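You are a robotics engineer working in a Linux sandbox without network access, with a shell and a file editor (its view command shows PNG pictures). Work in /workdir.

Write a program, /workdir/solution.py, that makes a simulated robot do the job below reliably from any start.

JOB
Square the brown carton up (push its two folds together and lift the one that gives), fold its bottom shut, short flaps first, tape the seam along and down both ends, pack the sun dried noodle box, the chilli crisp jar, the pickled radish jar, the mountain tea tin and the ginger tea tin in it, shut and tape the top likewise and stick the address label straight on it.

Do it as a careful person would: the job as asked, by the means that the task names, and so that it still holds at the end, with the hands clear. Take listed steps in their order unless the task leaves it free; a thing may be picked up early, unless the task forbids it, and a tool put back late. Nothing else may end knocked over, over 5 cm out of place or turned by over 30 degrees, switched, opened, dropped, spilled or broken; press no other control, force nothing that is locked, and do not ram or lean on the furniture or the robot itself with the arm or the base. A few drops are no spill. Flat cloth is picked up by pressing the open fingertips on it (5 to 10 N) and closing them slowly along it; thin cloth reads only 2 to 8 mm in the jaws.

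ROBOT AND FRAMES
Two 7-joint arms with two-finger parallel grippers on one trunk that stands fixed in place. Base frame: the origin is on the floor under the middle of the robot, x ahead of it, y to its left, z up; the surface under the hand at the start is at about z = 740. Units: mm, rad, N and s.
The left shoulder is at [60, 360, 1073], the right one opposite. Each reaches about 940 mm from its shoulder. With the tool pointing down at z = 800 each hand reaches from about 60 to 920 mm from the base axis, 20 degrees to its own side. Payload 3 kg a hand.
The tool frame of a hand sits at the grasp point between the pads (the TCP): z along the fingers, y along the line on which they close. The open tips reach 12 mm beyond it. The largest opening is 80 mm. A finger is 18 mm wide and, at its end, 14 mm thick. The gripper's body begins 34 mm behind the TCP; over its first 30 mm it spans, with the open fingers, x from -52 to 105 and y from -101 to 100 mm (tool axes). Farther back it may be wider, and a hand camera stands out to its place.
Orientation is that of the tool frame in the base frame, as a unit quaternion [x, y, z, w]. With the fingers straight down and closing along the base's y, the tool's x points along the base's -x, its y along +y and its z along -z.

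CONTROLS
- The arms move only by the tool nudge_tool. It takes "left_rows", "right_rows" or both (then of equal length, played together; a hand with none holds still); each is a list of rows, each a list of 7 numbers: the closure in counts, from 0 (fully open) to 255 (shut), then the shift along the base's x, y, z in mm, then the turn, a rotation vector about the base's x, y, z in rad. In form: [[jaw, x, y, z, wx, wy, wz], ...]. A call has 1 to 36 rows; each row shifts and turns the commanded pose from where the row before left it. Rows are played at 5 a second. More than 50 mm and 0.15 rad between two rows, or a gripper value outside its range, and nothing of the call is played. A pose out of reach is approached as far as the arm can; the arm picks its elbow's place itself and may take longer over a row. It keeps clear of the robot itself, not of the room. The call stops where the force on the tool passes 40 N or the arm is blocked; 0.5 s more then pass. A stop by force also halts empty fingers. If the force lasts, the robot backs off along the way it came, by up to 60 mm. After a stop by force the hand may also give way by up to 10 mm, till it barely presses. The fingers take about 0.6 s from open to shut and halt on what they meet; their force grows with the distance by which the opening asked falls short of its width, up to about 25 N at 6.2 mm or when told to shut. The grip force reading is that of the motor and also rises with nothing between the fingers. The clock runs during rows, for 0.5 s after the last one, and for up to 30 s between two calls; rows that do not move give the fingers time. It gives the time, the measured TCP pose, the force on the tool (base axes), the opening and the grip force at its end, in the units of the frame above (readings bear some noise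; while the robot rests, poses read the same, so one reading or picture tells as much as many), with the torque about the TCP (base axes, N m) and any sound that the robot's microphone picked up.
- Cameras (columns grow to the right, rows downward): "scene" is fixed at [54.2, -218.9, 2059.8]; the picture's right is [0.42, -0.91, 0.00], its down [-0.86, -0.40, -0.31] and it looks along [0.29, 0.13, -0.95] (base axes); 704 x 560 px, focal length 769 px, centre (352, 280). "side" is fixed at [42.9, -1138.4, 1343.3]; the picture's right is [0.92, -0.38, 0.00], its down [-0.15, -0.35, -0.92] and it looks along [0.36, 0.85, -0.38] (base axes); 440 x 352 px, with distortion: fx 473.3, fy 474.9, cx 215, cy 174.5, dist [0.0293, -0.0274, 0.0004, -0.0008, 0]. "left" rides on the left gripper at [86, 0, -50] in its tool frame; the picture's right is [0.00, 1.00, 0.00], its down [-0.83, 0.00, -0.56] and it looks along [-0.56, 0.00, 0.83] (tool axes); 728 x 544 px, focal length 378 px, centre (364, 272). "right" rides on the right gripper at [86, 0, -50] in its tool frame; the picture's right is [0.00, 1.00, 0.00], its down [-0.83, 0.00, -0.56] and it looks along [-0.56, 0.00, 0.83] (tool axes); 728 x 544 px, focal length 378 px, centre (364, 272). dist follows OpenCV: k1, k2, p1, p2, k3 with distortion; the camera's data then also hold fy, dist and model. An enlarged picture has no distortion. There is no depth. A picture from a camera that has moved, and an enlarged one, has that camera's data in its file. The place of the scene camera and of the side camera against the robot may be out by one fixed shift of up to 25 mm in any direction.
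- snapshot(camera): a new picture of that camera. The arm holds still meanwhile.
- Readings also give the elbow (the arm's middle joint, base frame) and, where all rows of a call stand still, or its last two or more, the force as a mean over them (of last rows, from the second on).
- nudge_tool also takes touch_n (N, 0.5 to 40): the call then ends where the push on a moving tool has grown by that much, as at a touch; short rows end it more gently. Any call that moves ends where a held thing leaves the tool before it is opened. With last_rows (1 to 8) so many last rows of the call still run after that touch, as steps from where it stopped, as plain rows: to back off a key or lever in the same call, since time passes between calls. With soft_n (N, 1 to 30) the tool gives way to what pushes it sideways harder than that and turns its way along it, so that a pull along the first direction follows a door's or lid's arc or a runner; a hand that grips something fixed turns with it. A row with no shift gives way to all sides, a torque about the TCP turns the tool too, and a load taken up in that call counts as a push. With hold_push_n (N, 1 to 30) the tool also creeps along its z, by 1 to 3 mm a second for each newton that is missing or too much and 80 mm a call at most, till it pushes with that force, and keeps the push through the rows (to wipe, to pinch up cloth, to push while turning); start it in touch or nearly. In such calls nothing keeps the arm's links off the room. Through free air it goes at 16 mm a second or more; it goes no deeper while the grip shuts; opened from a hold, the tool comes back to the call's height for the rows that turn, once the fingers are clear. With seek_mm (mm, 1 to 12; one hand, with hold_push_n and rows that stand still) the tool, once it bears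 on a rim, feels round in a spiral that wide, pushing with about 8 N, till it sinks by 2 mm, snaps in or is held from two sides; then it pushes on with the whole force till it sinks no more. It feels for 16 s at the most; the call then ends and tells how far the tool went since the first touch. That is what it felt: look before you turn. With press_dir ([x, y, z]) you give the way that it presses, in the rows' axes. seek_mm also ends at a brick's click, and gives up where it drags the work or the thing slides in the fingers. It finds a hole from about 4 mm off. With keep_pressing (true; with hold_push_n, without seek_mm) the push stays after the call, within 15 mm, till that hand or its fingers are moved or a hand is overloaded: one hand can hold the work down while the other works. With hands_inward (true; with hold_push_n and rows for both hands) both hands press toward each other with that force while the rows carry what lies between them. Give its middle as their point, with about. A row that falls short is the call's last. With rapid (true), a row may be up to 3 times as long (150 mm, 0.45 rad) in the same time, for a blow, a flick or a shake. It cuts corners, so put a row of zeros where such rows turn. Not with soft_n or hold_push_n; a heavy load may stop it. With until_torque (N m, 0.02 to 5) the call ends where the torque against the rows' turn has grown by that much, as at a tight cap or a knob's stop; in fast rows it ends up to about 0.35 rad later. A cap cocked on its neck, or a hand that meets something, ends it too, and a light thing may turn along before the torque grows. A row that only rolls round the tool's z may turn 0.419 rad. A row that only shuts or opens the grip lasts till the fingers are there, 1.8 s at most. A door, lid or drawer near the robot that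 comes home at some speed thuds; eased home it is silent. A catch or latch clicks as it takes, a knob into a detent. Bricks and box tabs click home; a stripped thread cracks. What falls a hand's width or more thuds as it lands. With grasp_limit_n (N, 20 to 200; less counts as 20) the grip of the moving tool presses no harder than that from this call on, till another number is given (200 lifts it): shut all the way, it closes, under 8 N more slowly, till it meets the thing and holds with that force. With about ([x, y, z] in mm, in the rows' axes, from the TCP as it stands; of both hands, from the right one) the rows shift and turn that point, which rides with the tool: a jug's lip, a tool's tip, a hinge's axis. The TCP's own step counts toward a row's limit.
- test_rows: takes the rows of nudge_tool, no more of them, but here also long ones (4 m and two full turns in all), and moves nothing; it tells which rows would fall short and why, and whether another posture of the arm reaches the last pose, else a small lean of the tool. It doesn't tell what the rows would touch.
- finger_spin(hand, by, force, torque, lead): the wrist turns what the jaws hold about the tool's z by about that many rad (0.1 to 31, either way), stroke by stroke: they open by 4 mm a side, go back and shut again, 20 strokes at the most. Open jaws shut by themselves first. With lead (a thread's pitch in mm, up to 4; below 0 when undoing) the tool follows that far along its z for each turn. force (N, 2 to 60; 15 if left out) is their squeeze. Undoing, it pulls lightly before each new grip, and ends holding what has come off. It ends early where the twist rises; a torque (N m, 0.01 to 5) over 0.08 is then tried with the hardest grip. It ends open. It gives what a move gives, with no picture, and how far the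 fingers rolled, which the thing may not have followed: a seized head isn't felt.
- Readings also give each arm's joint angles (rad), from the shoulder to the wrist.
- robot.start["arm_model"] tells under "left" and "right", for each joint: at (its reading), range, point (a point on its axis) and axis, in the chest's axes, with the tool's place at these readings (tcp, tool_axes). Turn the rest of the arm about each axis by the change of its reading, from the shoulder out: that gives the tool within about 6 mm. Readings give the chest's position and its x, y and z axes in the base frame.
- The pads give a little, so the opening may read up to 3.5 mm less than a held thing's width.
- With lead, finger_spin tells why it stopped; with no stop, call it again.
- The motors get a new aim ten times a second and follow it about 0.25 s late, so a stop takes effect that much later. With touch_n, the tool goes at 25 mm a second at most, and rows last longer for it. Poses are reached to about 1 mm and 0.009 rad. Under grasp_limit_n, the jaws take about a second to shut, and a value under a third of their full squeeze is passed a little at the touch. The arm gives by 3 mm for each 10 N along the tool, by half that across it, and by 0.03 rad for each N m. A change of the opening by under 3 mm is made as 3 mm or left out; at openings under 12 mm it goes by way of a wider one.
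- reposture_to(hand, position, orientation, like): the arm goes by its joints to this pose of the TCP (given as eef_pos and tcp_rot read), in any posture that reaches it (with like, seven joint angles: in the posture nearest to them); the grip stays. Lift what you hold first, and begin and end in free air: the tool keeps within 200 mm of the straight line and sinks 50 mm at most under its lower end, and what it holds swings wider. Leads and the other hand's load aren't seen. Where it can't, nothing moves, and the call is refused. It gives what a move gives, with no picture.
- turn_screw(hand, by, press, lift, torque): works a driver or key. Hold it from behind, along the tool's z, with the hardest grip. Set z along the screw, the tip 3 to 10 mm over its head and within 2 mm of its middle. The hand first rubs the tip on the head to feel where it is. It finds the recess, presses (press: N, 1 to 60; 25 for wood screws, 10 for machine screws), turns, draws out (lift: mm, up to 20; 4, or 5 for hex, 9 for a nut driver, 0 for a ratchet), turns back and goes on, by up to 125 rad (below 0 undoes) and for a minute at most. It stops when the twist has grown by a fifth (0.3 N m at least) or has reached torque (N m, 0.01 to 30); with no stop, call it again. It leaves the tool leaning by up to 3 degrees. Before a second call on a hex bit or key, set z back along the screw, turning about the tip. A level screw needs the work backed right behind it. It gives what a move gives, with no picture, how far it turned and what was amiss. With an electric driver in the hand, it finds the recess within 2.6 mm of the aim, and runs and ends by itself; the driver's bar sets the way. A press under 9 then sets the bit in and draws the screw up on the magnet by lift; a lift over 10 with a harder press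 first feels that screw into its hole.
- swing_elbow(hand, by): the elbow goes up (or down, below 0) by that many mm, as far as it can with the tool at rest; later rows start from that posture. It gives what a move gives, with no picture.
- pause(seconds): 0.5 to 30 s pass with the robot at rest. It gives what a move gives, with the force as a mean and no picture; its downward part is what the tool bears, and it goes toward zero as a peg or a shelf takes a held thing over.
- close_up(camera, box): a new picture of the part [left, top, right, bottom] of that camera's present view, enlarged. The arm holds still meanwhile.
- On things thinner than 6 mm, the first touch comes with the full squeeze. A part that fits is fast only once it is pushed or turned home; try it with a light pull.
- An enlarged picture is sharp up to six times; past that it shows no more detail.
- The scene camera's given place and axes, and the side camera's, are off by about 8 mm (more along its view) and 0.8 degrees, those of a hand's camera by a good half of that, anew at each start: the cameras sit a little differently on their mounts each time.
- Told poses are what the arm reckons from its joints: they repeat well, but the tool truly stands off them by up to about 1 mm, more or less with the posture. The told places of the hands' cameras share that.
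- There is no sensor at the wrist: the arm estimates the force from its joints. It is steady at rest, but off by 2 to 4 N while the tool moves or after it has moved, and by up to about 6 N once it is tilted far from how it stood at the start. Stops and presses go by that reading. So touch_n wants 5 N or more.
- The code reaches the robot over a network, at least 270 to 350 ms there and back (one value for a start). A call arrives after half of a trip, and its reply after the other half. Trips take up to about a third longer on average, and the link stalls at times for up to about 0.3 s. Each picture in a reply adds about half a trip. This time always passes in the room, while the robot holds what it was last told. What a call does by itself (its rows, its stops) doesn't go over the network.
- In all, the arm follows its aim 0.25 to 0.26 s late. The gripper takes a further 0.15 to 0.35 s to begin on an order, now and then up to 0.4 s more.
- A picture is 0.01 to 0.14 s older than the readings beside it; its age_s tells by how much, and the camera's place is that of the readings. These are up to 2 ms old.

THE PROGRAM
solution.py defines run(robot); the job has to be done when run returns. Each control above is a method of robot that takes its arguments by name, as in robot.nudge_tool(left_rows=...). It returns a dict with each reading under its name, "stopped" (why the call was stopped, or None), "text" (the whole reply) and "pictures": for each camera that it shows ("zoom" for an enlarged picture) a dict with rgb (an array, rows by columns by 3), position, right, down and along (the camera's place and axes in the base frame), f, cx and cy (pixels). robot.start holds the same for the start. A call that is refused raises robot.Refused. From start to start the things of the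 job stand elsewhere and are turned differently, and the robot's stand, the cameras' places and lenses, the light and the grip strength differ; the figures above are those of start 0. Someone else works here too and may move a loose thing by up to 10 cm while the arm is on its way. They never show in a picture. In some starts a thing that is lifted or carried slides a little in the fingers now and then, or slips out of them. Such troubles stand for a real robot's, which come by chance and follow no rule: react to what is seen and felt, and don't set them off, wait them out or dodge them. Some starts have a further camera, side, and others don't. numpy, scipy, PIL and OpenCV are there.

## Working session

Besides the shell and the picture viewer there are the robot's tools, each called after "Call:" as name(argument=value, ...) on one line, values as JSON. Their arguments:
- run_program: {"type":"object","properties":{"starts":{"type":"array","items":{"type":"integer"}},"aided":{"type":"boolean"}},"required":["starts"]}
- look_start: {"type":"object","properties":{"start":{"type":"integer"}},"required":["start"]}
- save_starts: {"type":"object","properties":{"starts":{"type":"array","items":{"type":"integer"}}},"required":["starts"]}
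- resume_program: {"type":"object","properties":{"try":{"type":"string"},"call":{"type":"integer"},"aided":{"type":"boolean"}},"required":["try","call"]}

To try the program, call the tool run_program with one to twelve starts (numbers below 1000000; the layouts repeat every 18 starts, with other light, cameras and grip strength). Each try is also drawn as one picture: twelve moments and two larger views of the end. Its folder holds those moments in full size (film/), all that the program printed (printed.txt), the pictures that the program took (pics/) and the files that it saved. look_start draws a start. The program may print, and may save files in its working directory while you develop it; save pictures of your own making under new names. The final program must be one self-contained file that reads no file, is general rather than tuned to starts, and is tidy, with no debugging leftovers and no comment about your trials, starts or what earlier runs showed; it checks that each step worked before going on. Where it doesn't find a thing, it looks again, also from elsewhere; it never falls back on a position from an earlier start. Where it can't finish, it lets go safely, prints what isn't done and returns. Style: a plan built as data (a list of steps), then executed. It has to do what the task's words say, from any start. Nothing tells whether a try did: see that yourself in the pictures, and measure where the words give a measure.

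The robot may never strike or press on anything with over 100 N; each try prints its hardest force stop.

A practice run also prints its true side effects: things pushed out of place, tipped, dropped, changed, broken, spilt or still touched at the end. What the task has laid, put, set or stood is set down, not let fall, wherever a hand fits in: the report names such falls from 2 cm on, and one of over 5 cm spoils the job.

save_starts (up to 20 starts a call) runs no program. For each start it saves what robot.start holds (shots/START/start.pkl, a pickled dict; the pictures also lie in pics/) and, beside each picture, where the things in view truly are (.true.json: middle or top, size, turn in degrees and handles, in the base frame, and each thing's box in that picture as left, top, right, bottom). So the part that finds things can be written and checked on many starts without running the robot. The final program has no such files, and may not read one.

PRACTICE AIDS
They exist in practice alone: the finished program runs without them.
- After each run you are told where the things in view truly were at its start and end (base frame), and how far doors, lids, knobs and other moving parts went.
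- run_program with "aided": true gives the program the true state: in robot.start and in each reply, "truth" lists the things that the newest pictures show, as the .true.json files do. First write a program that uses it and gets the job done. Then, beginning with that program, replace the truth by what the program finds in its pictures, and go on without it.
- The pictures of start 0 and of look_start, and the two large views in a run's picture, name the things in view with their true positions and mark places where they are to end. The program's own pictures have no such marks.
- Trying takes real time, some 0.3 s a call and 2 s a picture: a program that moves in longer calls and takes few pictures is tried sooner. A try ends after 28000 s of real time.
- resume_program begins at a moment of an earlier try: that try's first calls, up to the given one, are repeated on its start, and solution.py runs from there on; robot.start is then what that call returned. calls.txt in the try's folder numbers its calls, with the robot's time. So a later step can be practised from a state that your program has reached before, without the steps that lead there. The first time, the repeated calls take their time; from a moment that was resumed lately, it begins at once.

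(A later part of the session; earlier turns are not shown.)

```bash
cd /workdir; ls -la src dev; wc -l src/*; cat dev/mk.py; cat src/a_core.py src/b_arm.py
```

```text
dev:
total 100
drwxr-xr-x 2 agent agent 4096 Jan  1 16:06 .
drwxr-xr-x 8 agent agent 4096 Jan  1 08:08 ..
-rw-r--r-- 1 agent agent 5156 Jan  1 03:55 base.py
-rw-r--r-- 1 agent agent 3653 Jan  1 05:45 bk.py
-rw-r--r-- 1 agent agent 2186 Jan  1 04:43 col.py
-rw-r--r-- 1 agent agent 2508 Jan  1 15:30 collect.py
-rw-r--r-- 1 agent agent 1832 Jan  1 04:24 fold.py
-rw-r--r-- 1 agent agent  765 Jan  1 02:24 geo.py
-rw-r--r-- 1 agent agent  382 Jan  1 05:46 gun.py
-rw-r--r-- 1 agent agent 1378 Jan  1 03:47 k2.py
-rw-r--r-- 1 agent agent 1939 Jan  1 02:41 kin.py
-rw-r--r-- 1 agent agent 1950 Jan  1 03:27 lay.py
-rw-r--r-- 1 agent agent  662 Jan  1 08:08 mk.py
-rw-r--r-- 1 agent agent  687 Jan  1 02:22 mont.py
-rw-r--r-- 1 agent agent 4294 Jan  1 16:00 off.py
-rw-r--r-- 1 agent agent 2697 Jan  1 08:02 pl.py
-rw-r--r-- 1 agent agent 1912 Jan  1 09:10 scan_fold.py
-rw-r--r-- 1 agent agent 2118 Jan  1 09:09 scan_tape.py
-rwxr-xr-x 1 agent agent  296 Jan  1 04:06 show.sh
-rw-r--r-- 1 agent agent 1569 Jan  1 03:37 sq.py
-rw-r--r-- 1 agent agent 1648 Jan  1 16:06 test_survey.py
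-rw-r--r-- 1 agent agent 1715 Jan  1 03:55 tip.py
-rw-r--r-- 1 agent agent  845 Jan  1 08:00 top.py

src:
total 76
drwxr-xr-x 2 agent agent  4096 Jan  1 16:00 .
drwxr-xr-x 8 agent agent  4096 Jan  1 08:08 ..
-rw-r--r-- 1 agent agent  4016 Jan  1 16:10 a_core.py
-rw-r--r-- 1 agent agent  5204 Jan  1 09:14 b_arm.py
-rw-r--r-- 1 agent agent 12597 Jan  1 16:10 c_rig.py
-rw-r--r-- 1 agent agent 13258 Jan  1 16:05 d_eye.py
-rw-r--r-- 1 agent agent 14999 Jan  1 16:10 e_carton.py
-rw-r--r-- 1 agent agent  5293 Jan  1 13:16 z_dev.py
  131 src/a_core.py
   89 src/b_arm.py
  239 src/c_rig.py
  241 src/d_eye.py
  270 src/e_carton.py
   77 src/z_dev.py
 1047 total
"""mk.py START TAIL: builds solution.py from src/ with the development tail"""
import sys, glob, pickle, numpy as np
st = pickle.load(open(f'/workdir/shots/{int(sys.argv[1]) % 18}/start.pkl', 'rb'))
cams = {c: {**{k: np.array(p[k]).tolist() for k in ('position', 'right', 'down', 'along', 'f', 'cx', 'cy')}, 'shape': p['rgb'].shape[:2]} for c, p in st['pictures'].items() if c in ('side', 'scene')}
s = ''.join(open(f).read() for f in sorted(glob.glob('/workdir/src/*.py')))
s += 'CAMS = %r\nARM0 = %r\n' % (cams, {'arm_model': st['arm_model']})
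open('/workdir/solution.py', 'w').write(s + (open(sys.argv[2]).read() if sys.argv[2] != '-' else sys.stdin.read()))
"""Sets up a flat carton, packs it, tapes it and labels it with two arms. Units: mm, N, degrees."""
import math
from itertools import takewhile
from typing import NamedTuple

import cv2
import numpy as np
from scipy.spatial.transform import Rotation

X, Y, Z = np.eye(3)
HANDS = ('left', 'right')
OTHER = {'left': 'right', 'right': 'left'}
SIDE = {'left': 1, 'right': -1}
TABLE = 740.0
HIGH = 1090.0                       # height at which the hands travel


class Trouble(Exception):
    """A step did not work."""


# ---------------------------------------------------------------- geometry

def vec(*values):
    return np.array(values, float)


def unit(v):
    return np.asarray(v, float) / np.linalg.norm(v)


def cos_sin(angle):
    return math.cos(math.radians(angle)), math.sin(math.radians(angle))


def shift(x=0.0, y=0.0, z=0.0):
    T = np.eye(4)
    T[:3, 3] = x, y, z
    return T


def turn(axis, angle):
    T = np.eye(4)
    T[:3, :3] = Rotation.from_rotvec(unit(axis) * math.radians(angle)).as_matrix()
    return T


def stand(x, y, yaw, z=TABLE):
    return shift(x, y, z) @ turn(Z, yaw)


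def axes(z, x):
    """The orientation whose z axis is z and whose x axis is nearest to x."""
    z = unit(z)
    x = unit(x - z * np.dot(x, z))
    T = np.eye(4)
    T[:3, :3] = np.column_stack([x, np.cross(z, x), z])
    return T


def touch(place, orientation, part=(0, 0, 0)):
    """The tool pose that brings the tool's point `part` to `place`."""
    return shift(*place) @ orientation @ shift(*-vec(*part))


def apply(T, points):
    return np.asarray(points, float) @ T[..., :3, :3].swapaxes(-1, -2) + (T[:3, 3] if T.ndim == 2 else T[..., None, :3, 3])


def yaw_of(T):
    return math.degrees(math.atan2(T[1, 0], T[0, 0]))


def wrap(angle, period=360):
    return (angle + period / 2) % period - period / 2


def raised(T, height=HIGH):
    return shift(z=max(0, height - T[2, 3])) @ T


def difference(a, b):
    return b[:3, 3] - a[:3, 3], Rotation.from_matrix(b[:3, :3] @ a[:3, :3].T).as_rotvec()


def blend(a, b, share):
    move, spin = difference(a, b)
    T = shift(*(a[:3, 3] + move * share))
    T[:3, :3] = Rotation.from_rotvec(spin * share).as_matrix() @ a[:3, :3]
    return T


def row_count(a, b, step, spin_step):
    move, spin = difference(a, b)
    return max(1, math.ceil(max(np.linalg.norm(move) / step, np.linalg.norm(spin) / spin_step) - 1e-6))


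def filled(ways, step, spin_step):
    """Equally long lists of poses for each hand, with poses between them so that no step is longer than given."""
    out = {hand: [way[0]] for hand, way in ways.items()}
    for goals in list(zip(*ways.values()))[1:]:
        starts = [way[-1] for way in out.values()]
        n = max(row_count(a, b, step, spin_step) for a, b in zip(starts, goals))
        for way, a, b in zip(out.values(), starts, goals):
            way += [blend(a, b, k / n) for k in range(1, n + 1)]
    return out


DOWN = axes(-Z, -X)                 # fingers down, closing along y, camera toward the robot


def box_distance(box, centres, radii=0):
    """Distances from spheres to a box, given as (pose, half sizes), or a drum, given as (pose, (radius, half height))."""
    local = apply(np.linalg.inv(box[0]), centres)
    if len(box[1]) == 2:
        local = np.stack([np.hypot(local[..., 0], local[..., 1]), local[..., 2]], -1)
    outside = np.abs(local) - box[1]
    return np.linalg.norm(np.maximum(outside, 0), axis=-1) + np.minimum(outside.max(-1), 0) - radii


def cloud(box):
    """Spheres (rows of centre and radius) that stand in for a box or a drum."""
    pose, half = box
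    if len(half) == 2:
        return np.array([[*apply(pose, (0, 0, z)), half[0]] for z in (-half[1] / 2, half[1] / 2)])
    grid = np.stack(np.meshgrid(*[np.linspace(-h, h, int(h / 12) + 2) for h in half]), -1).reshape(-1, 3)
    return np.c_[apply(pose, grid), np.zeros(len(grid))]


def gap(boxes, spheres):
    return min([box_distance(box, spheres[:, :3], spheres[:, 3]).min() for box in boxes], default=np.inf)


# ---------------------------------------------------------------- the arms' kinematics and outline

def beads(a, b, radius, count):
    return [np.r_[vec(*a) + (vec(*b) - vec(*a)) * t, radius] for t in np.linspace(0, 1, count)]


HAND_BODY = np.array(beads((0, -80, -54), (0, 80, -54), 21, 9) + beads((0, -76, -78), (0, 76, -78), 25, 7)
                     + beads((-38, 0, -55), (-38, 0, -68), 17, 2) + beads((96, 0, -57), (104, 0, -61), 20, 2)
                     + beads((0, 0, -219), (0, 0, -137), 45, 3) + [[58, 0, -125, 28]])
LINK_BEADS = 21                     # the first spheres of an outline belong to the links, the rest to the hand


class Arm:
    """Works on whole batches of joint vectors."""

    def __init__(self, model, chest):
        self.zero, self.limits = np.array(model['at']), np.array(model['range'])
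        self.axis = np.array([unit(a) for a in model['axis']])
        self.shoulder = np.add(model['point'][0], chest)
        self.link = np.diff(np.vstack([model['point'], model['tcp']]), axis=0)
        self.tool = Rotation.from_matrix(np.array(model['tool_axes']).T).as_matrix()
        self.cross = np.array([np.cross(np.eye(3), a) for a in self.axis])
        self.cross2 = self.cross @ self.cross

    def forward(self, q):
        """Gives the tool's place and orientation and each joint's place and axis."""
        angle = (q - self.zero)[..., None, None]
        joint = np.eye(3) + np.sin(angle) * self.cross + (1 - np.cos(angle)) * self.cross2
        R, places, directions = np.eye(3), [np.broadcast_to(self.shoulder, q.shape[:-1] + (3,))], []
        for i in range(7):
            R = R @ joint[..., i, :, :]
            directions.append(R @ self.axis[i])
            places.append(places[-1] + R @ self.link[i])
        return places[-1], R @ self.tool, np.stack(places[:-1], -2), np.stack(directions, -2)

    def solve(self, q, pose, rounds):
        middle, half = self.limits.mean(1), np.ptp(self.limits, axis=1) / 2
        for k in range(rounds + 1):
            p, R, places, directions = self.forward(q)
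            error = np.concatenate([(pose[..., :3, 3] - p) / 300,
                                    Rotation.from_matrix(pose[..., :3, :3] @ R.swapaxes(1, 2)).as_rotvec()], -1)
            if k == rounds:
                return q, 300 * np.linalg.norm(error, axis=1)
            J = np.concatenate([np.cross(directions, p[:, None] - places) / 300, directions], -1)
            W = np.clip(1.02 - ((q - middle) / half) ** 6, 0.02, 1)[..., None] * J
            dq = (W @ np.linalg.solve(J.swapaxes(1, 2) @ W + 1e-4 * np.eye(6), error[..., None]))[..., 0]
            q = np.clip(q + dq * np.minimum(1, 0.4 / (np.abs(dq).max(1, keepdims=True) + 1e-9)), *self.limits.T)

    def follow(self, q, poses):
        """Joint paths along the poses from each of q, and how far (rad) they stay from limits and singular postures."""
        path, margin = [], np.inf
        for k in range(poses.shape[-3]):
            before = q
            q, error = self.solve(q, poses[..., k, :, :], 3 if k else 25)
            free = np.minimum(q - self.limits[:, 0], self.limits[:, 1] - q).min(-1)
            free = np.minimum(free, np.minimum(np.abs(q[:, 5]) + 0.1, q[:, 3] - 0.5))
            if k:
                free = np.minimum(free, 0.9 - np.abs(q - before).max(-1))
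            margin = np.minimum(margin, free - np.maximum(error - 0.5, 0) / 10)
            path.append(q)
        return np.stack(path, 1), margin

    def outline(self, q, load=None):
        """Spheres (centres, radii) round the links, the hand and what it holds."""
        p, R, places, directions = self.forward(q)
        elbow, wrist, a4, a5, a6 = places[..., 3, :], places[..., 4, :], *np.moveaxis(directions[..., 3:6, :], -2, 0)
        fore = a5 * np.sign((a5 * (wrist - elbow)).sum(-1, keepdims=True))
        links = [(places[..., 0, :], places[..., 2, :], 62, 5), (elbow - 45 * a4, elbow + 45 * a4, 60, 3),
                 (wrist - 354 * fore, wrist - 234 * fore, 57, 3),
                 (wrist - 194 * fore + 45 * a6, wrist - 64 * fore + 82 * a6, 40, 4),
                 (wrist - 5 * a6, wrist + 82 * a6, 48, 3), (wrist, p - 207 * R[..., 2], 46, 3)]
        hand = HAND_BODY if load is None else np.vstack([HAND_BODY, load])
        centres = np.stack([a + (b - a) * t for a, b, _, n in links for t in np.linspace(0, 1, n)], -2)
        centres = np.concatenate([centres, p[..., None, :] + hand[:, :3] @ R.swapaxes(-1, -2)], -2)
        return centres, np.r_[[r for _, _, r, n in links for _ in range(n)], hand[:, 3]]

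    def seeds(self, count):
        low, high = vec(-1, -0.5, -0.8, 1.2, -2.4, 0.6, -3.0), vec(1, 0.8, 0.8, 2.6, 2.4, 2.2, 1.6)
        return np.random.default_rng(0).uniform(low, high, (count, 7))


def arm_room(a, b):
    """A score for the room between two outlines. The hands may come nearer to each other than the links."""
    gaps = np.linalg.norm(a[0][..., :, None, :] - b[0][..., None, :, :], axis=-1) - a[1][:, None] - b[1]
    hands = gaps[..., LINK_BEADS:, LINK_BEADS:].min((-1, -2))
    links = np.minimum(gaps[..., :LINK_BEADS, :].min((-1, -2)), gaps[..., :LINK_BEADS].min((-1, -2)))
    return np.minimum(hands / 40, links / 150)
```

```bash
cd /workdir; cat src/c_rig.py
```

```text
# ---------------------------------------------------------------- moving

class Move(NamedTuple):
    ways: dict                      # for one or both hands, equally long lists of poses or of (pose, opening)
    step: float = 45                # the longest row
    width: tuple = None             # the openings between which the jaws must then hold something
    sound: str = None               # what must be heard during it
    touch: float = None             # the force at which it ends early
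    push: float = None              # the force with which the fingers bear down during it
    wait: float = 0                 # seconds to hold still afterwards
    joints: dict = {}               # the postures in which hands begin, if they have to travel here first


def go(hand, *points, **options):
    return Move({hand: points}, **options)


def both(place, *values, **options):
    """A move of both hands through place(hand, value) for each value."""
    return Move({hand: [place(hand, value) for value in values] for hand in HANDS}, **options)


def pose_of(point):
    return point[0] if isinstance(point, tuple) else point


def strokes(moves):
    """Equally long lists of the poses through which the moves lead each hand."""
    now = {hand: pose_of(way[0]) for move in moves[::-1] for hand, way in move.ways.items()}
    ways = {hand: [] for move in moves for hand in move.ways}
    for move in moves:
        count = len(next(iter(move.ways.values())))
        for k in range(count - 1, -1, -3)[::-1]:
            now.update({hand: pose_of(way[k]) for hand, way in move.ways.items()})
            for hand in ways:
                ways[hand].append(now[hand])
    return {hand: [pose_of(next(m.ways[hand][0] for m in moves if hand in m.ways))] + way for hand, way in ways.items()}


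def sweep(moves, opening=0):
    """Spheres that fill the room through which the moves lead the hands."""
    fingers = [bead for side in (-1, 1) for bead in
               beads((0, side * (opening / 2 + 6), 4), (0, side * (opening / 2 + 12), -26), 9, 3)]
    hand = np.vstack([HAND_BODY, fingers])
    poses = np.array([pose for way in filled(strokes(moves), 25, 0.3).values() for pose in way])
    return np.c_[apply(poses, hand[:, :3]).reshape(-1, 3), np.tile(hand[:, 3], len(poses))]


PARKED = {hand: shift(330, 480 * SIDE[hand], HIGH + 30) @ DOWN for hand in HANDS}
PARKED_JOINTS = vec(0, -0.9, 0, 2.7, 0, 1.4, 0)
WORK = ('table', 'carton')


class Rig:
    """The robot, with the poses and openings that its hands were last told."""

    def __init__(self, robot):
        self.robot, self.now = robot, robot.start
        self.arms = {h: Arm(robot.start['arm_model'][h], robot.start['chest position']) for h in HANDS}
        self.aim = {h: self.pose(h) for h in HANDS}
        self.jaws = {h: 80 for h in HANDS}
        self.load = {h: None for h in HANDS}        # spheres round what a hand holds
        self.busy = None                            # the hand that must stay where it is
        self.things = {'table': (shift(z=TABLE - 500), vec(3000, 3000, 510)),      # boxes that the arms avoid
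                       'mast': (shift(-360), vec(200, 150, 3000)),
                       **{h + ' stand': (shift(50, 360 * SIDE[h], 640), vec(85, 85, 300)) for h in HANDS}}

    def pose(self, hand):
        T = shift(*self.now[hand + '_eef_pos'])
        T[:3, :3] = Rotation.from_quat(self.now[hand + '_tcp_rot']).as_matrix()
        return T

    def joints(self, hand):
        return np.array(self.now[hand + '_joint angles'])

    def force(self, hand):
        return np.array(self.now[hand + '_force'])

    def width(self, hand):
        return self.now[hand + '_grip_width']

    def outline(self, hand, joints=None):
        return self.arms[hand].outline(self.joints(hand) if joints is None else joints, self.load[hand])

    def nudge(self, move):
        """Plays one move. False if it ended at a touch."""
        rows, aim = {h: [] for h in move.ways}, dict(self.aim)
        for points in zip(*move.ways.values()):
            goals = {}
            for hand, point in zip(rows, points):
                goals[hand], self.jaws[hand] = point if isinstance(point, tuple) else (point, self.jaws[hand])
                if move.push:
                    goals[hand] = shift(z=aim[hand][2, 3] - goals[hand][2, 3]) @ goals[hand]
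            n = max(row_count(aim[h], goals[h], move.step, 0.14) for h in rows)
            for hand in rows:
                closure = round(255 * (1 - self.jaws[hand] / 80))
                rows[hand] += [[closure] + (np.concatenate(difference(aim[hand], goals[hand])) / n).tolist()] * n
            aim.update(goals)
        options = {name: force for name, force in (('touch_n', move.touch), ('hold_push_n', move.push)) if force}
        heard, stop = '', None
        for first in range(0, max(map(len, rows.values())), 36):
            self.now = self.robot.nudge_tool(**{h + '_rows': rows[h][first:first + 36] for h in rows}, **options)
            heard += ''.join(line for line in self.now['text'].splitlines() if line.startswith('heard'))
            stop = self.now['stopped'] or next((why for why in ('out of reach', 'other arm') if why in self.now['text']), None)
            if stop:
                break
        self.aim = {h: self.pose(h) for h in HANDS} if stop or move.push else aim
        if stop and not (move.touch and 'touch' in stop):
            raise Trouble(stop)
        if move.width and not all(move.width[0] < self.width(h) < move.width[1] for h in rows):
            raise Trouble('the jaws do not hold what they should')
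        if move.sound and move.sound not in heard:
            raise Trouble('no %s was heard' % move.sound)
        if move.wait:
            self.now = self.robot.pause(seconds=move.wait)
        return not stop

    def rise(self, hand):
        if self.aim[hand][2, 3] < HIGH - 60:
            self.nudge(go(hand, raised(self.aim[hand])))

    def route(self, hand, goal, other):
        """A way through free air to these joint angles, past the other arm's outline: (score, joint angles on it)."""
        arm, here = self.arms[hand], self.joints(hand)
        for spread, count in ((0, 1), (0.35, 60), (0.7, 200)):
            via = (here + goal) / 2 + np.random.default_rng(0).normal(0, spread, (count, 7))
            via = np.clip(via, *(arm.limits + [0.15, -0.15]).T)
            paths = np.concatenate([np.linspace(here, via, 9, axis=1)[:, 1:], np.linspace(via, goal, 9, axis=1)[:, 1:]], 1)
            room = np.minimum(self.room(hand, paths[:, :-1], ()), arm_room(self.outline(hand, paths[:, :-1]), other).min(1))
            score = np.minimum(room, 0.6) - 0.02 * np.abs(np.diff(paths, axis=1)).sum((1, 2)) + 0.02 * np.abs(goal - here).sum()
            if score.max() > 0.45:
                break
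        return score.max(), paths[np.argmax(score)]

    def travel(self, hand, pose, goal):
        """Goes to the pose, which the joint angles `goal` reach, in hops that keep the arm on a clear route."""
        score, path = self.route(hand, goal, self.outline(OTHER[hand]))
        if score < 0:
            raise Trouble('no clear way for the %s arm' % hand)
        for k, joints in enumerate(path):
            last = k == len(path) - 1
            corner = k == 7 and not np.allclose(2 * joints, path[6] + path[8])
            if last or corner or np.abs(path[k + 1] - self.joints(hand)).max() > 0.9:
                place, R = (pose[:3, 3], pose[:3, :3]) if last else self.arms[hand].forward(joints)[:2]
                try:
                    self.now = self.robot.reposture_to(hand=hand, position=place.tolist(), like=joints.tolist(),
                                                       orientation=Rotation.from_matrix(R).as_quat().tolist())
                except self.robot.Refused as refusal:
                    if last:
                        raise Trouble(str(refusal))
                self.aim[hand] = self.pose(hand)
                if self.now['stopped']:
                    raise Trouble(self.now['stopped'])

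    def park(self, hand):
        self.rise(hand)
        if np.linalg.norm(difference(self.aim[hand], PARKED[hand])[0]) > 10:
            self.travel(hand, PARKED[hand], self.arms[hand].solve(PARKED_JOINTS[None], PARKED[hand], 20)[0][0])

    def room(self, hand, paths, touching):
        """A score for the room that joint paths leave to the things; the hand may come near those in `touching`."""
        centres, radii = self.outline(hand, paths)
        score = np.inf
        for name, box in self.things.items():
            gaps = box_distance(box, centres, radii).min(1)
            score = np.minimum(score, gaps[:, :LINK_BEADS].min(1) / 100)
            if name not in touching:
                score = np.minimum(score, gaps[:, LINK_BEADS:].min(1) / 60)
        return score

    def postures(self, hand, stroke, touching):
        """The best few distinct joint paths along the stroke, and their scores: over 0 is feasible, 0.6 is easy."""
        arm = self.arms[hand]
        paths, margin = arm.follow(np.vstack([self.joints(hand), arm.seeds(39 * (hand != self.busy))]), np.array(stroke))
        twist = 0.03 * np.abs(paths[..., [0, 2]]).max(1).sum(1) + 0.015 * np.abs(paths[..., 4]).max(1)
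        good = np.argsort(-margin)[:max(1, (margin > 0).sum())]
        paths, score = paths[good], np.minimum(margin[good], 0.6)
        score = np.minimum(score, self.room(hand, paths, touching)) + 0.05 - twist[good]
        keep = []
        for i in np.argsort(-score):
            if len(keep) < 6 and all(np.abs(paths[i, 0] - paths[k, 0]).max() > 0.3 for k in keep):
                keep.append(i)
        return paths[keep], score[keep]

    def rate(self, moves, touching=WORK, floor=-np.inf):
        """The score of the moves and the joint angles to begin them with. Gives up on scores under `floor`."""
        options = {}
        for hand, stroke in filled(strokes(moves), 70, 0.3).items():
            paths, scores = options[hand] = self.postures(hand, stroke, touching)
            if scores[0] < floor:
                return scores[0], None
        if len(options) == 1:
            if OTHER[hand] == self.busy:
                scores = np.minimum(scores, arm_room(self.outline(hand, paths), self.outline(self.busy)).min(1))
            return scores.max(), {hand: paths[np.argmax(scores), 0]}
        first = list(takewhile(lambda move: list(move.ways) == list(moves[0].ways)[:1], moves))
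        alone = len(*filled(strokes(first), 70, 0.3).values()) - 1 if first else 0
        (left, left_scores), (right, right_scores) = options['left'], options['right']
        room = arm_room(self.outline('left', left[:, None, alone::2]), self.outline('right', right[None, :, alone::2]))
        room, scores = room.min(-1), np.minimum.outer(left_scores, right_scores)
        score = np.minimum(scores, room)
        i, k = np.unravel_index(np.argmax(score + 0.05 * (room + np.add.outer(left_scores, right_scores))), score.shape)
        return score[i, k], {'left': left[i, 0], 'right': right[k, 0]}

    def choose(self, variants, touching=WORK, floor=-np.inf, enough=0.5):
        """Of several lists of moves, the best one: (score, joint angles, moves)."""
        best = floor, None, None
        for moves in variants:
            score, joints = self.rate(moves, touching, best[0])
            if score > best[0]:
                best = score, joints, moves
            if best[0] >= enough:
                break
        return best

    def prepare(self, variants, touching=WORK):
        """The moves of the best variant. The first one of each hand tells the posture to travel into."""
        score, joints, moves = self.choose(variants, touching, 0)
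        if moves is None:
            raise Trouble('the arms cannot reach their work')
        joints.pop(self.busy, None)
        return [move._replace(joints={h: joints.pop(h) for h in move.ways if h in joints}) for move in moves]

    def play(self, moves):
        waiting = {hand for move in moves for hand in move.joints}
        for move in moves:
            for hand, joints in move.joints.items():
                other = OTHER[hand]
                self.rise(hand)
                if other != self.busy and (other in waiting or all(other not in m.ways for m in moves)):
                    self.park(other)
                self.travel(hand, pose_of(move.ways[hand][0]), joints)
                waiting.remove(hand)
            self.nudge(move)

    def perform(self, variants, touching=WORK):
        self.play(self.prepare(variants, touching))
```

```bash
cd /workdir; cat src/d_eye.py
```

```text
# ---------------------------------------------------------------- seeing

def block(low, high):
    """The corners of a box."""
    return np.array([(x, y, z) for x in (low[0], high[0]) for y in (low[1], high[1]) for z in (low[2], high[2])], float)


def drum(radius, low, high):
    return np.array([(*np.multiply(radius, cos_sin(a)), z) for a in range(0, 360, 15) for z in (low, high)])


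def ramp(values, zero, one):
    return np.clip((values - zero) / (one - zero), 0, 1)


def tint(red, yellow, spread):
    """How near a pixel's tone (redness, yellowness, brightness; the table's is 0) comes to this colour."""
    return lambda tone: ramp(np.hypot(tone[..., 0] - red, tone[..., 1] - yellow), spread * 1.5, spread * 0.5)


def either(*colours):
    return lambda tone: np.max([colour(tone) for colour in colours], axis=0)


class View:
    """A picture of a hand's camera, taken with the jaws open."""

    def __init__(self, hand, picture):
        self.hand, self.focal, self.centre = hand, picture['f'], vec(picture['cx'] - 0.5, picture['cy'] - 0.5)
        self.pose = shift(*picture['position'])
        self.pose[:3, :3] = np.column_stack([picture['right'], picture['down'], picture['along']])
        red, green, blue = np.log(cv2.GaussianBlur(np.float32(picture['rgb']), (0, 0), 0.7) + 4).transpose(2, 0, 1)
        tone = np.dstack([red - green, green - blue, green])
        rows, columns = np.indices(green.shape)
        self.open = np.float32((rows < self.centre[1] + 0.27 * self.focal) | (abs(columns - self.centre[0]) < 0.32 * self.focal))
        grey = tone[(np.abs(tone[..., :2]).max(-1) < 0.14) & (green > 4.4) & (self.open > 0)]
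        grey = grey[grey[:, :2].sum(1) < np.percentile(grey[:, :2].sum(1), 70)] if len(grey) > 99 else vec(0, 0, 5)[None]
        self.tone = tone - np.float32(np.median(grey, axis=0))

    def project(self, points, mount):
        """`mount` is how the camera sits off its told place: a shift and a rotation vector in degrees."""
        seen = apply(np.linalg.inv(self.pose), points) - mount[:3]
        seen = seen - np.cross(np.radians(mount[3:]), seen)
        return self.centre + self.focal * seen[..., :2] / np.maximum(seen[..., 2:], 20)


def sample(image, pixels):
    return cv2.remap(image, np.float32(np.clip(pixels, -9, 9999)), None, cv2.INTER_LINEAR)


def outline_points(parts):
    """Points on the outline of convex parts in a picture: weights on their corners, and outward normals."""
    corners, cover = np.vstack(parts), np.zeros((1400, 1600), np.uint8)
    weights, normals, first = [], [], 0
    for part in parts:
        hull = cv2.convexHull(np.float32(part), returnPoints=False).ravel() + first
        cv2.fillConvexPoly(cover, np.int32(np.round((corners[hull] + 400) * 8)), 1, shift=3)
        for a, b in zip(hull, np.roll(hull, -1)):
            edge = corners[b] - corners[a]
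            count = int(np.clip(np.linalg.norm(edge) / 4 + 0.5, 0, 200))
            for share in (np.arange(count) + 0.5) / max(count, 1):
                weights.append(np.bincount([a, b], [1 - share, share], len(corners)))
                normals.append(unit([edge[1], -edge[0]]))
        first += len(part)
    weights, normals = np.reshape(weights, (-1, len(corners))), np.reshape(normals, (-1, 2))
    column, row = np.clip(np.int32(weights @ corners + 2.5 * normals + 400.5), 0, [1599, 1399]).T
    return weights[cover[row, column] == 0], normals[cover[row, column] == 0]


class Sight(NamedTuple):
    values: np.ndarray              # x, y, yaw and what else the shape takes
    support: float                  # the share of the outline at which the pictures show an edge

    @property
    def pose(self):
        return stand(*self.values[:3])


class Eyes:
    """Finds things in the pictures of the hands' cameras."""

    def __init__(self):
        self.mount = {hand: np.zeros(6) for hand in HANDS}

    def chart(self, views, colour, height, frame, size, cell):
        """A grid about the frame on a level plane; for each point its share of the colour and whether it is seen."""
        xs, ys = [np.arange(-half, half + 1, cell) for half in size]
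        points = apply(frame, np.stack(np.broadcast_arrays(xs[:, None], ys[None], height), -1))
        total = count = 0
        for view in views:
            pixels = view.project(points, self.mount[view.hand])
            seen = sample(view.open, pixels)
            total, count = total + seen * sample(np.float32(colour(view.tone)), pixels), count + seen
        return points, np.dstack([total / np.maximum(count, 0.5), np.minimum(count, 1)])

    def spot(self, views, colour, height, patches, rims, frame, size, yaws, cell=3, allowed=None):
        """Where level patches show most of the colour and their rims least: (x, y, yaw, contrast)."""
        def stencil(polygons, yaw):
            mask = np.zeros((2 * reach + 1,) * 2, np.float32)
            for polygon in polygons:
                hull = cv2.convexHull(np.float32(apply(turn(Z, yaw), polygon)[:, 1::-1] / cell + reach))
                cv2.fillConvexPoly(mask, np.int32(hull * 8), 1, shift=3)
            return mask

        def mean(mask):
            sums = cv2.filter2D(chart, -1, mask / mask.sum(), borderType=cv2.BORDER_CONSTANT)
            return sums[..., 0] / (sums[..., 1] + 0.04)

        points, chart = self.chart(views, colour, height, frame, size, cell)
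        reach, best = int(np.linalg.norm(np.vstack(rims)[:, :2], axis=1).max() / cell) + 1, []
        barred = 0 if allowed is None else 2 * ~allowed(points)
        for yaw in yaws:
            inside = stencil(patches, yaw)
            match = mean(inside) - mean(stencil(rims, yaw) * (1 - inside)) - barred
            k = np.unravel_index(match.argmax(), match.shape)
            best.append((*points[k][:2], yaw_of(frame) + yaw, match[k]))
        return vec(*max(best, key=lambda found: found[3]))

    def fit(self, views, colour, shape, guess, doubt, reaches=(10, 6, 4, 2.5, 2.5), calibrate=False):
        """Moves the outline of shape(*further values), stood at x, y and yaw, onto the edges of the colour."""
        def corners(state, view):
            parts = apply(stand(*state[:3]), np.vstack(shape(*state[3:n])))
            return view.project(parts, state[n:].reshape(2, 6)[HANDS.index(view.hand)])

        n, maps = len(guess), [np.float32(colour(view.tone)) for view in views]
        state = prior = np.concatenate([guess, *self.mount.values()])
        doubt = np.r_[doubt, [4, 4, 4, 0.45, 0.45, 0.45] * 2][:n + 12 * calibrate]
        cuts = np.cumsum([len(part) for part in shape(*guess[3:])])[:-1]
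        for reach in reaches:
            slopes, offsets, strengths = [], [], []
            for view, image in zip(views, maps):
                here = corners(state, view)
                weights, normals = outline_points(np.split(here, cuts))
                steps = np.arange(-reach - 2.5, reach + 2.6, 0.5)
                across = (weights @ here)[:, None] + steps[:, None] * normals[:, None]
                seen = sample(view.open, across).min(1) > 0.9 if len(across) else []
                if np.any(seen):
                    drop = cv2.filter2D(sample(image, across[seen]), -1, vec(1, 1, 1, 1, 1, 0, -1, -1, -1, -1, -1)[None] / 5)
                    best = np.argmax(drop[:, 5:-5] * (1 - 0.3 * np.abs(steps[5:-5]) / reach), axis=1) + 5
                    moved = [corners(state + 0.1 * step, view) - here for step in np.eye(len(state))[:len(doubt)]]
                    slopes.append(np.einsum('pc,kcd,pd->pk', weights[seen], moved, normals[seen], optimize=True) / 0.1)
                    offsets.append(steps[best])
                    strengths.append(drop[np.arange(len(best)), best])
            if not slopes:
                return Sight(state[:n], 0)
            slopes, offsets, strengths = np.vstack(slopes), np.concatenate(offsets), np.concatenate(strengths)
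            change, drift = np.zeros(len(doubt)), (state - prior)[:len(doubt)]
            for scale in (reach, reach / 2, reach / 3, reach / 3):
                weighted = slopes.T * ramp(strengths, 0.2, 0.5) / (1 + ((offsets - slopes @ change) / scale) ** 2) / 4
                change = np.linalg.solve(weighted @ slopes + np.diag(doubt ** -2.0), weighted @ offsets - drift / doubt ** 2)
            state = state + np.r_[change, np.zeros(len(state) - len(doubt))]
        self.mount = dict(zip(HANDS, state[n:].reshape(2, 6)))
        return Sight(state[:n], np.mean((strengths > 0.3) & (np.abs(offsets - slopes @ change) < 1.6)))


# ---------------------------------------------------------------- the things, as the cameras see them

def band(channel, zero, one):
    """A colour that grows with a mix of redness, yellowness and brightness."""
    return lambda tone: ramp(tone @ np.float32(channel), zero, one)


def all_of(*colours):
    return lambda tone: np.prod([colour(tone) for colour in colours], axis=0)


def solid(colour):
    """The colour with the gaps in its print filled."""
    return lambda tone: cv2.morphologyEx(np.float32(colour(tone)), cv2.MORPH_CLOSE, np.ones((21, 21)))


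REDNESS, YELLOWNESS, BRIGHTNESS = np.eye(3)
BROWN = tint(0.23, 0.32, 0.17)
RED = all_of(band(REDNESS, 0.35, 0.65), band((-0.15, 1, 0), 0.2, 0.08))
GREEN = band(REDNESS, -0.1, -0.3)
ORANGE = all_of(band(REDNESS, 0.42, 0.55), band(YELLOWNESS, 0.3, 0.45))
GOLD = all_of(band(REDNESS, 0.4, 0.3), band(REDNESS, -0.15, -0.05), either(
    band(YELLOWNESS, 0.4, 0.55), all_of(band(BRIGHTNESS, 0.3, 0.45), band(YELLOWNESS, 0.08, 0.18))))
BLUE = all_of(band((1, 1, 0), -0.25, -0.5), band(YELLOWNESS, -0.08, -0.2))
WHITE = all_of(band(BRIGHTNESS, 0, 0.3), tint(0, 0, 0.12))
GREY = all_of(band(BRIGHTNESS, -0.9, -0.6), tint(0, 0, 0.17))
WARM = band((1, 1, 0), 0.02, 0.09)


class Kind(NamedTuple):
    colour: object
    parts: list                     # convex bodies that show the colour, in the thing's frame on the table
    period: float                   # the turn after which it looks the same
    size: np.ndarray = None         # half sizes
    mark: object = None             # a colour that tells it from other things, if its own does not


TIN = [block((-21.7, -21.7, 0), (21.7, 21.7, 68))], 90, vec(23.5, 23.5, 34)
JAR = Kind(GOLD, [drum(23, 55, 64)], 10, vec(25, 25, 32))
KINDS = {
    'noodle box': Kind(either(BLUE, tint(0.06, 0.17, 0.09)), [block((-57, -21, 2), (57, 21, 40))], 180, vec(58, 22, 20),
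                       solid(BLUE)),
    'chilli jar': JAR, 'radish jar': JAR, 'mountain tin': Kind(GREEN, *TIN), 'ginger tin': Kind(ORANGE, *TIN),
    'gun': Kind(RED, [drum(36.2, 54, 55), block((-187.6, -36.3, 15), (-60.4, -18.3, 44))], 360),
    'label': Kind(WHITE, [block((-50, -31, 75), (50, 31, 75.5))], 180),
    'flat': Kind(BROWN, [np.array([(x, y, z) for x in (-118, 118) for y, z in
                                   ((168.4, 3), (168.4, 4), (30, 10), (-167.2, 13.5), (-167.2, 3))])], 180)}
GOODS = tuple(KINDS)[:5]
ROOM = stand(600, -100, 0), (480, 560)              # where the work may lie: frame and half sizes


def find(eyes, views, name, frame=ROOM[0], size=ROOM[1], allowed=None):
    """Seeks a thing in a part of the table. Of the yaws that look the same it gets the one nearest to the frame's."""
    kind = KINDS[name]
    tops = [part[part[:, 2] > part[:, 2].max() - 11] for part in kind.parts]
    rims = [top + 9 * np.sign(top - top.mean(0)) for top in tops]
    yaws = np.arange(-kind.period / 2, kind.period / 2, 10 if kind.period <= 90 else 5) if kind.period > 10 else [0]
    guess = eyes.spot(views, kind.mark or kind.colour, np.mean([top[:, 2].mean() for top in tops]), tops, rims,
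                      frame, size, yaws, 4 if name in ('flat', 'gun') else 3, allowed)
    best = Sight(guess[:3], 0)
    for offset in (0, 0, 0), (15, 0, 0), (-15, 0, 0), (0, 15, 0), (0, -15, 0), (0, 0, 15), (0, 0, -15):
        if guess[3] > 0.2 and best.support < 0.5:
            sight = eyes.fit(views, kind.colour, lambda: kind.parts, guess[:3] + offset, (20, 20, 10), (12, 8, 5, 3, 2.5, 2.5))
            best = sight if sight.support > best.support else best
    return best


def find_table(eyes, views, flat):
    """Its frame, in the middle of the near edge with x across that edge, and half its width."""
    def slab(half, near=0, far=140):
        return block((near, -half, -3), (far, half, 0))

    guess = eyes.spot(views, either(GREY, BROWN), 0, [slab(365)], [slab(405, -40)], flat, (600, 640), range(-45, 46, 3), 8,
                      lambda points: np.linalg.norm(points - flat[:3, 3], axis=-1) < 330)
    return eyes.fit(views, GREY, lambda half: [slab(half, 0, 3000)], np.r_[guess[:3], 365], (30, 30, 10, 20), (20, 12, 6, 3))


def find_leaflet(eyes, views, table):
    """The middle of its foot, with x away from the robot."""
    guess = eyes.spot(views, all_of(WARM, GREY), 0, [block((0, -210, 0), (25, 210, 0))], [block((-20, -240, 0), (25, 240, 0))],
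                      table @ shift(420), (130, 400), (-2, 0, 2), 3,
                      lambda points: (np.abs(apply(np.linalg.inv(table), points) - (420, -30, 0)) < 90).all(-1))
    plate = np.array([(x, y, z) for x, z in ((3, 0), (14, 30)) for y in (-210, 210)], float)
    return eyes.fit(views, WARM, lambda: [plate], guess[:3], (10, 20, 1), (6, 4, 2.5))
```

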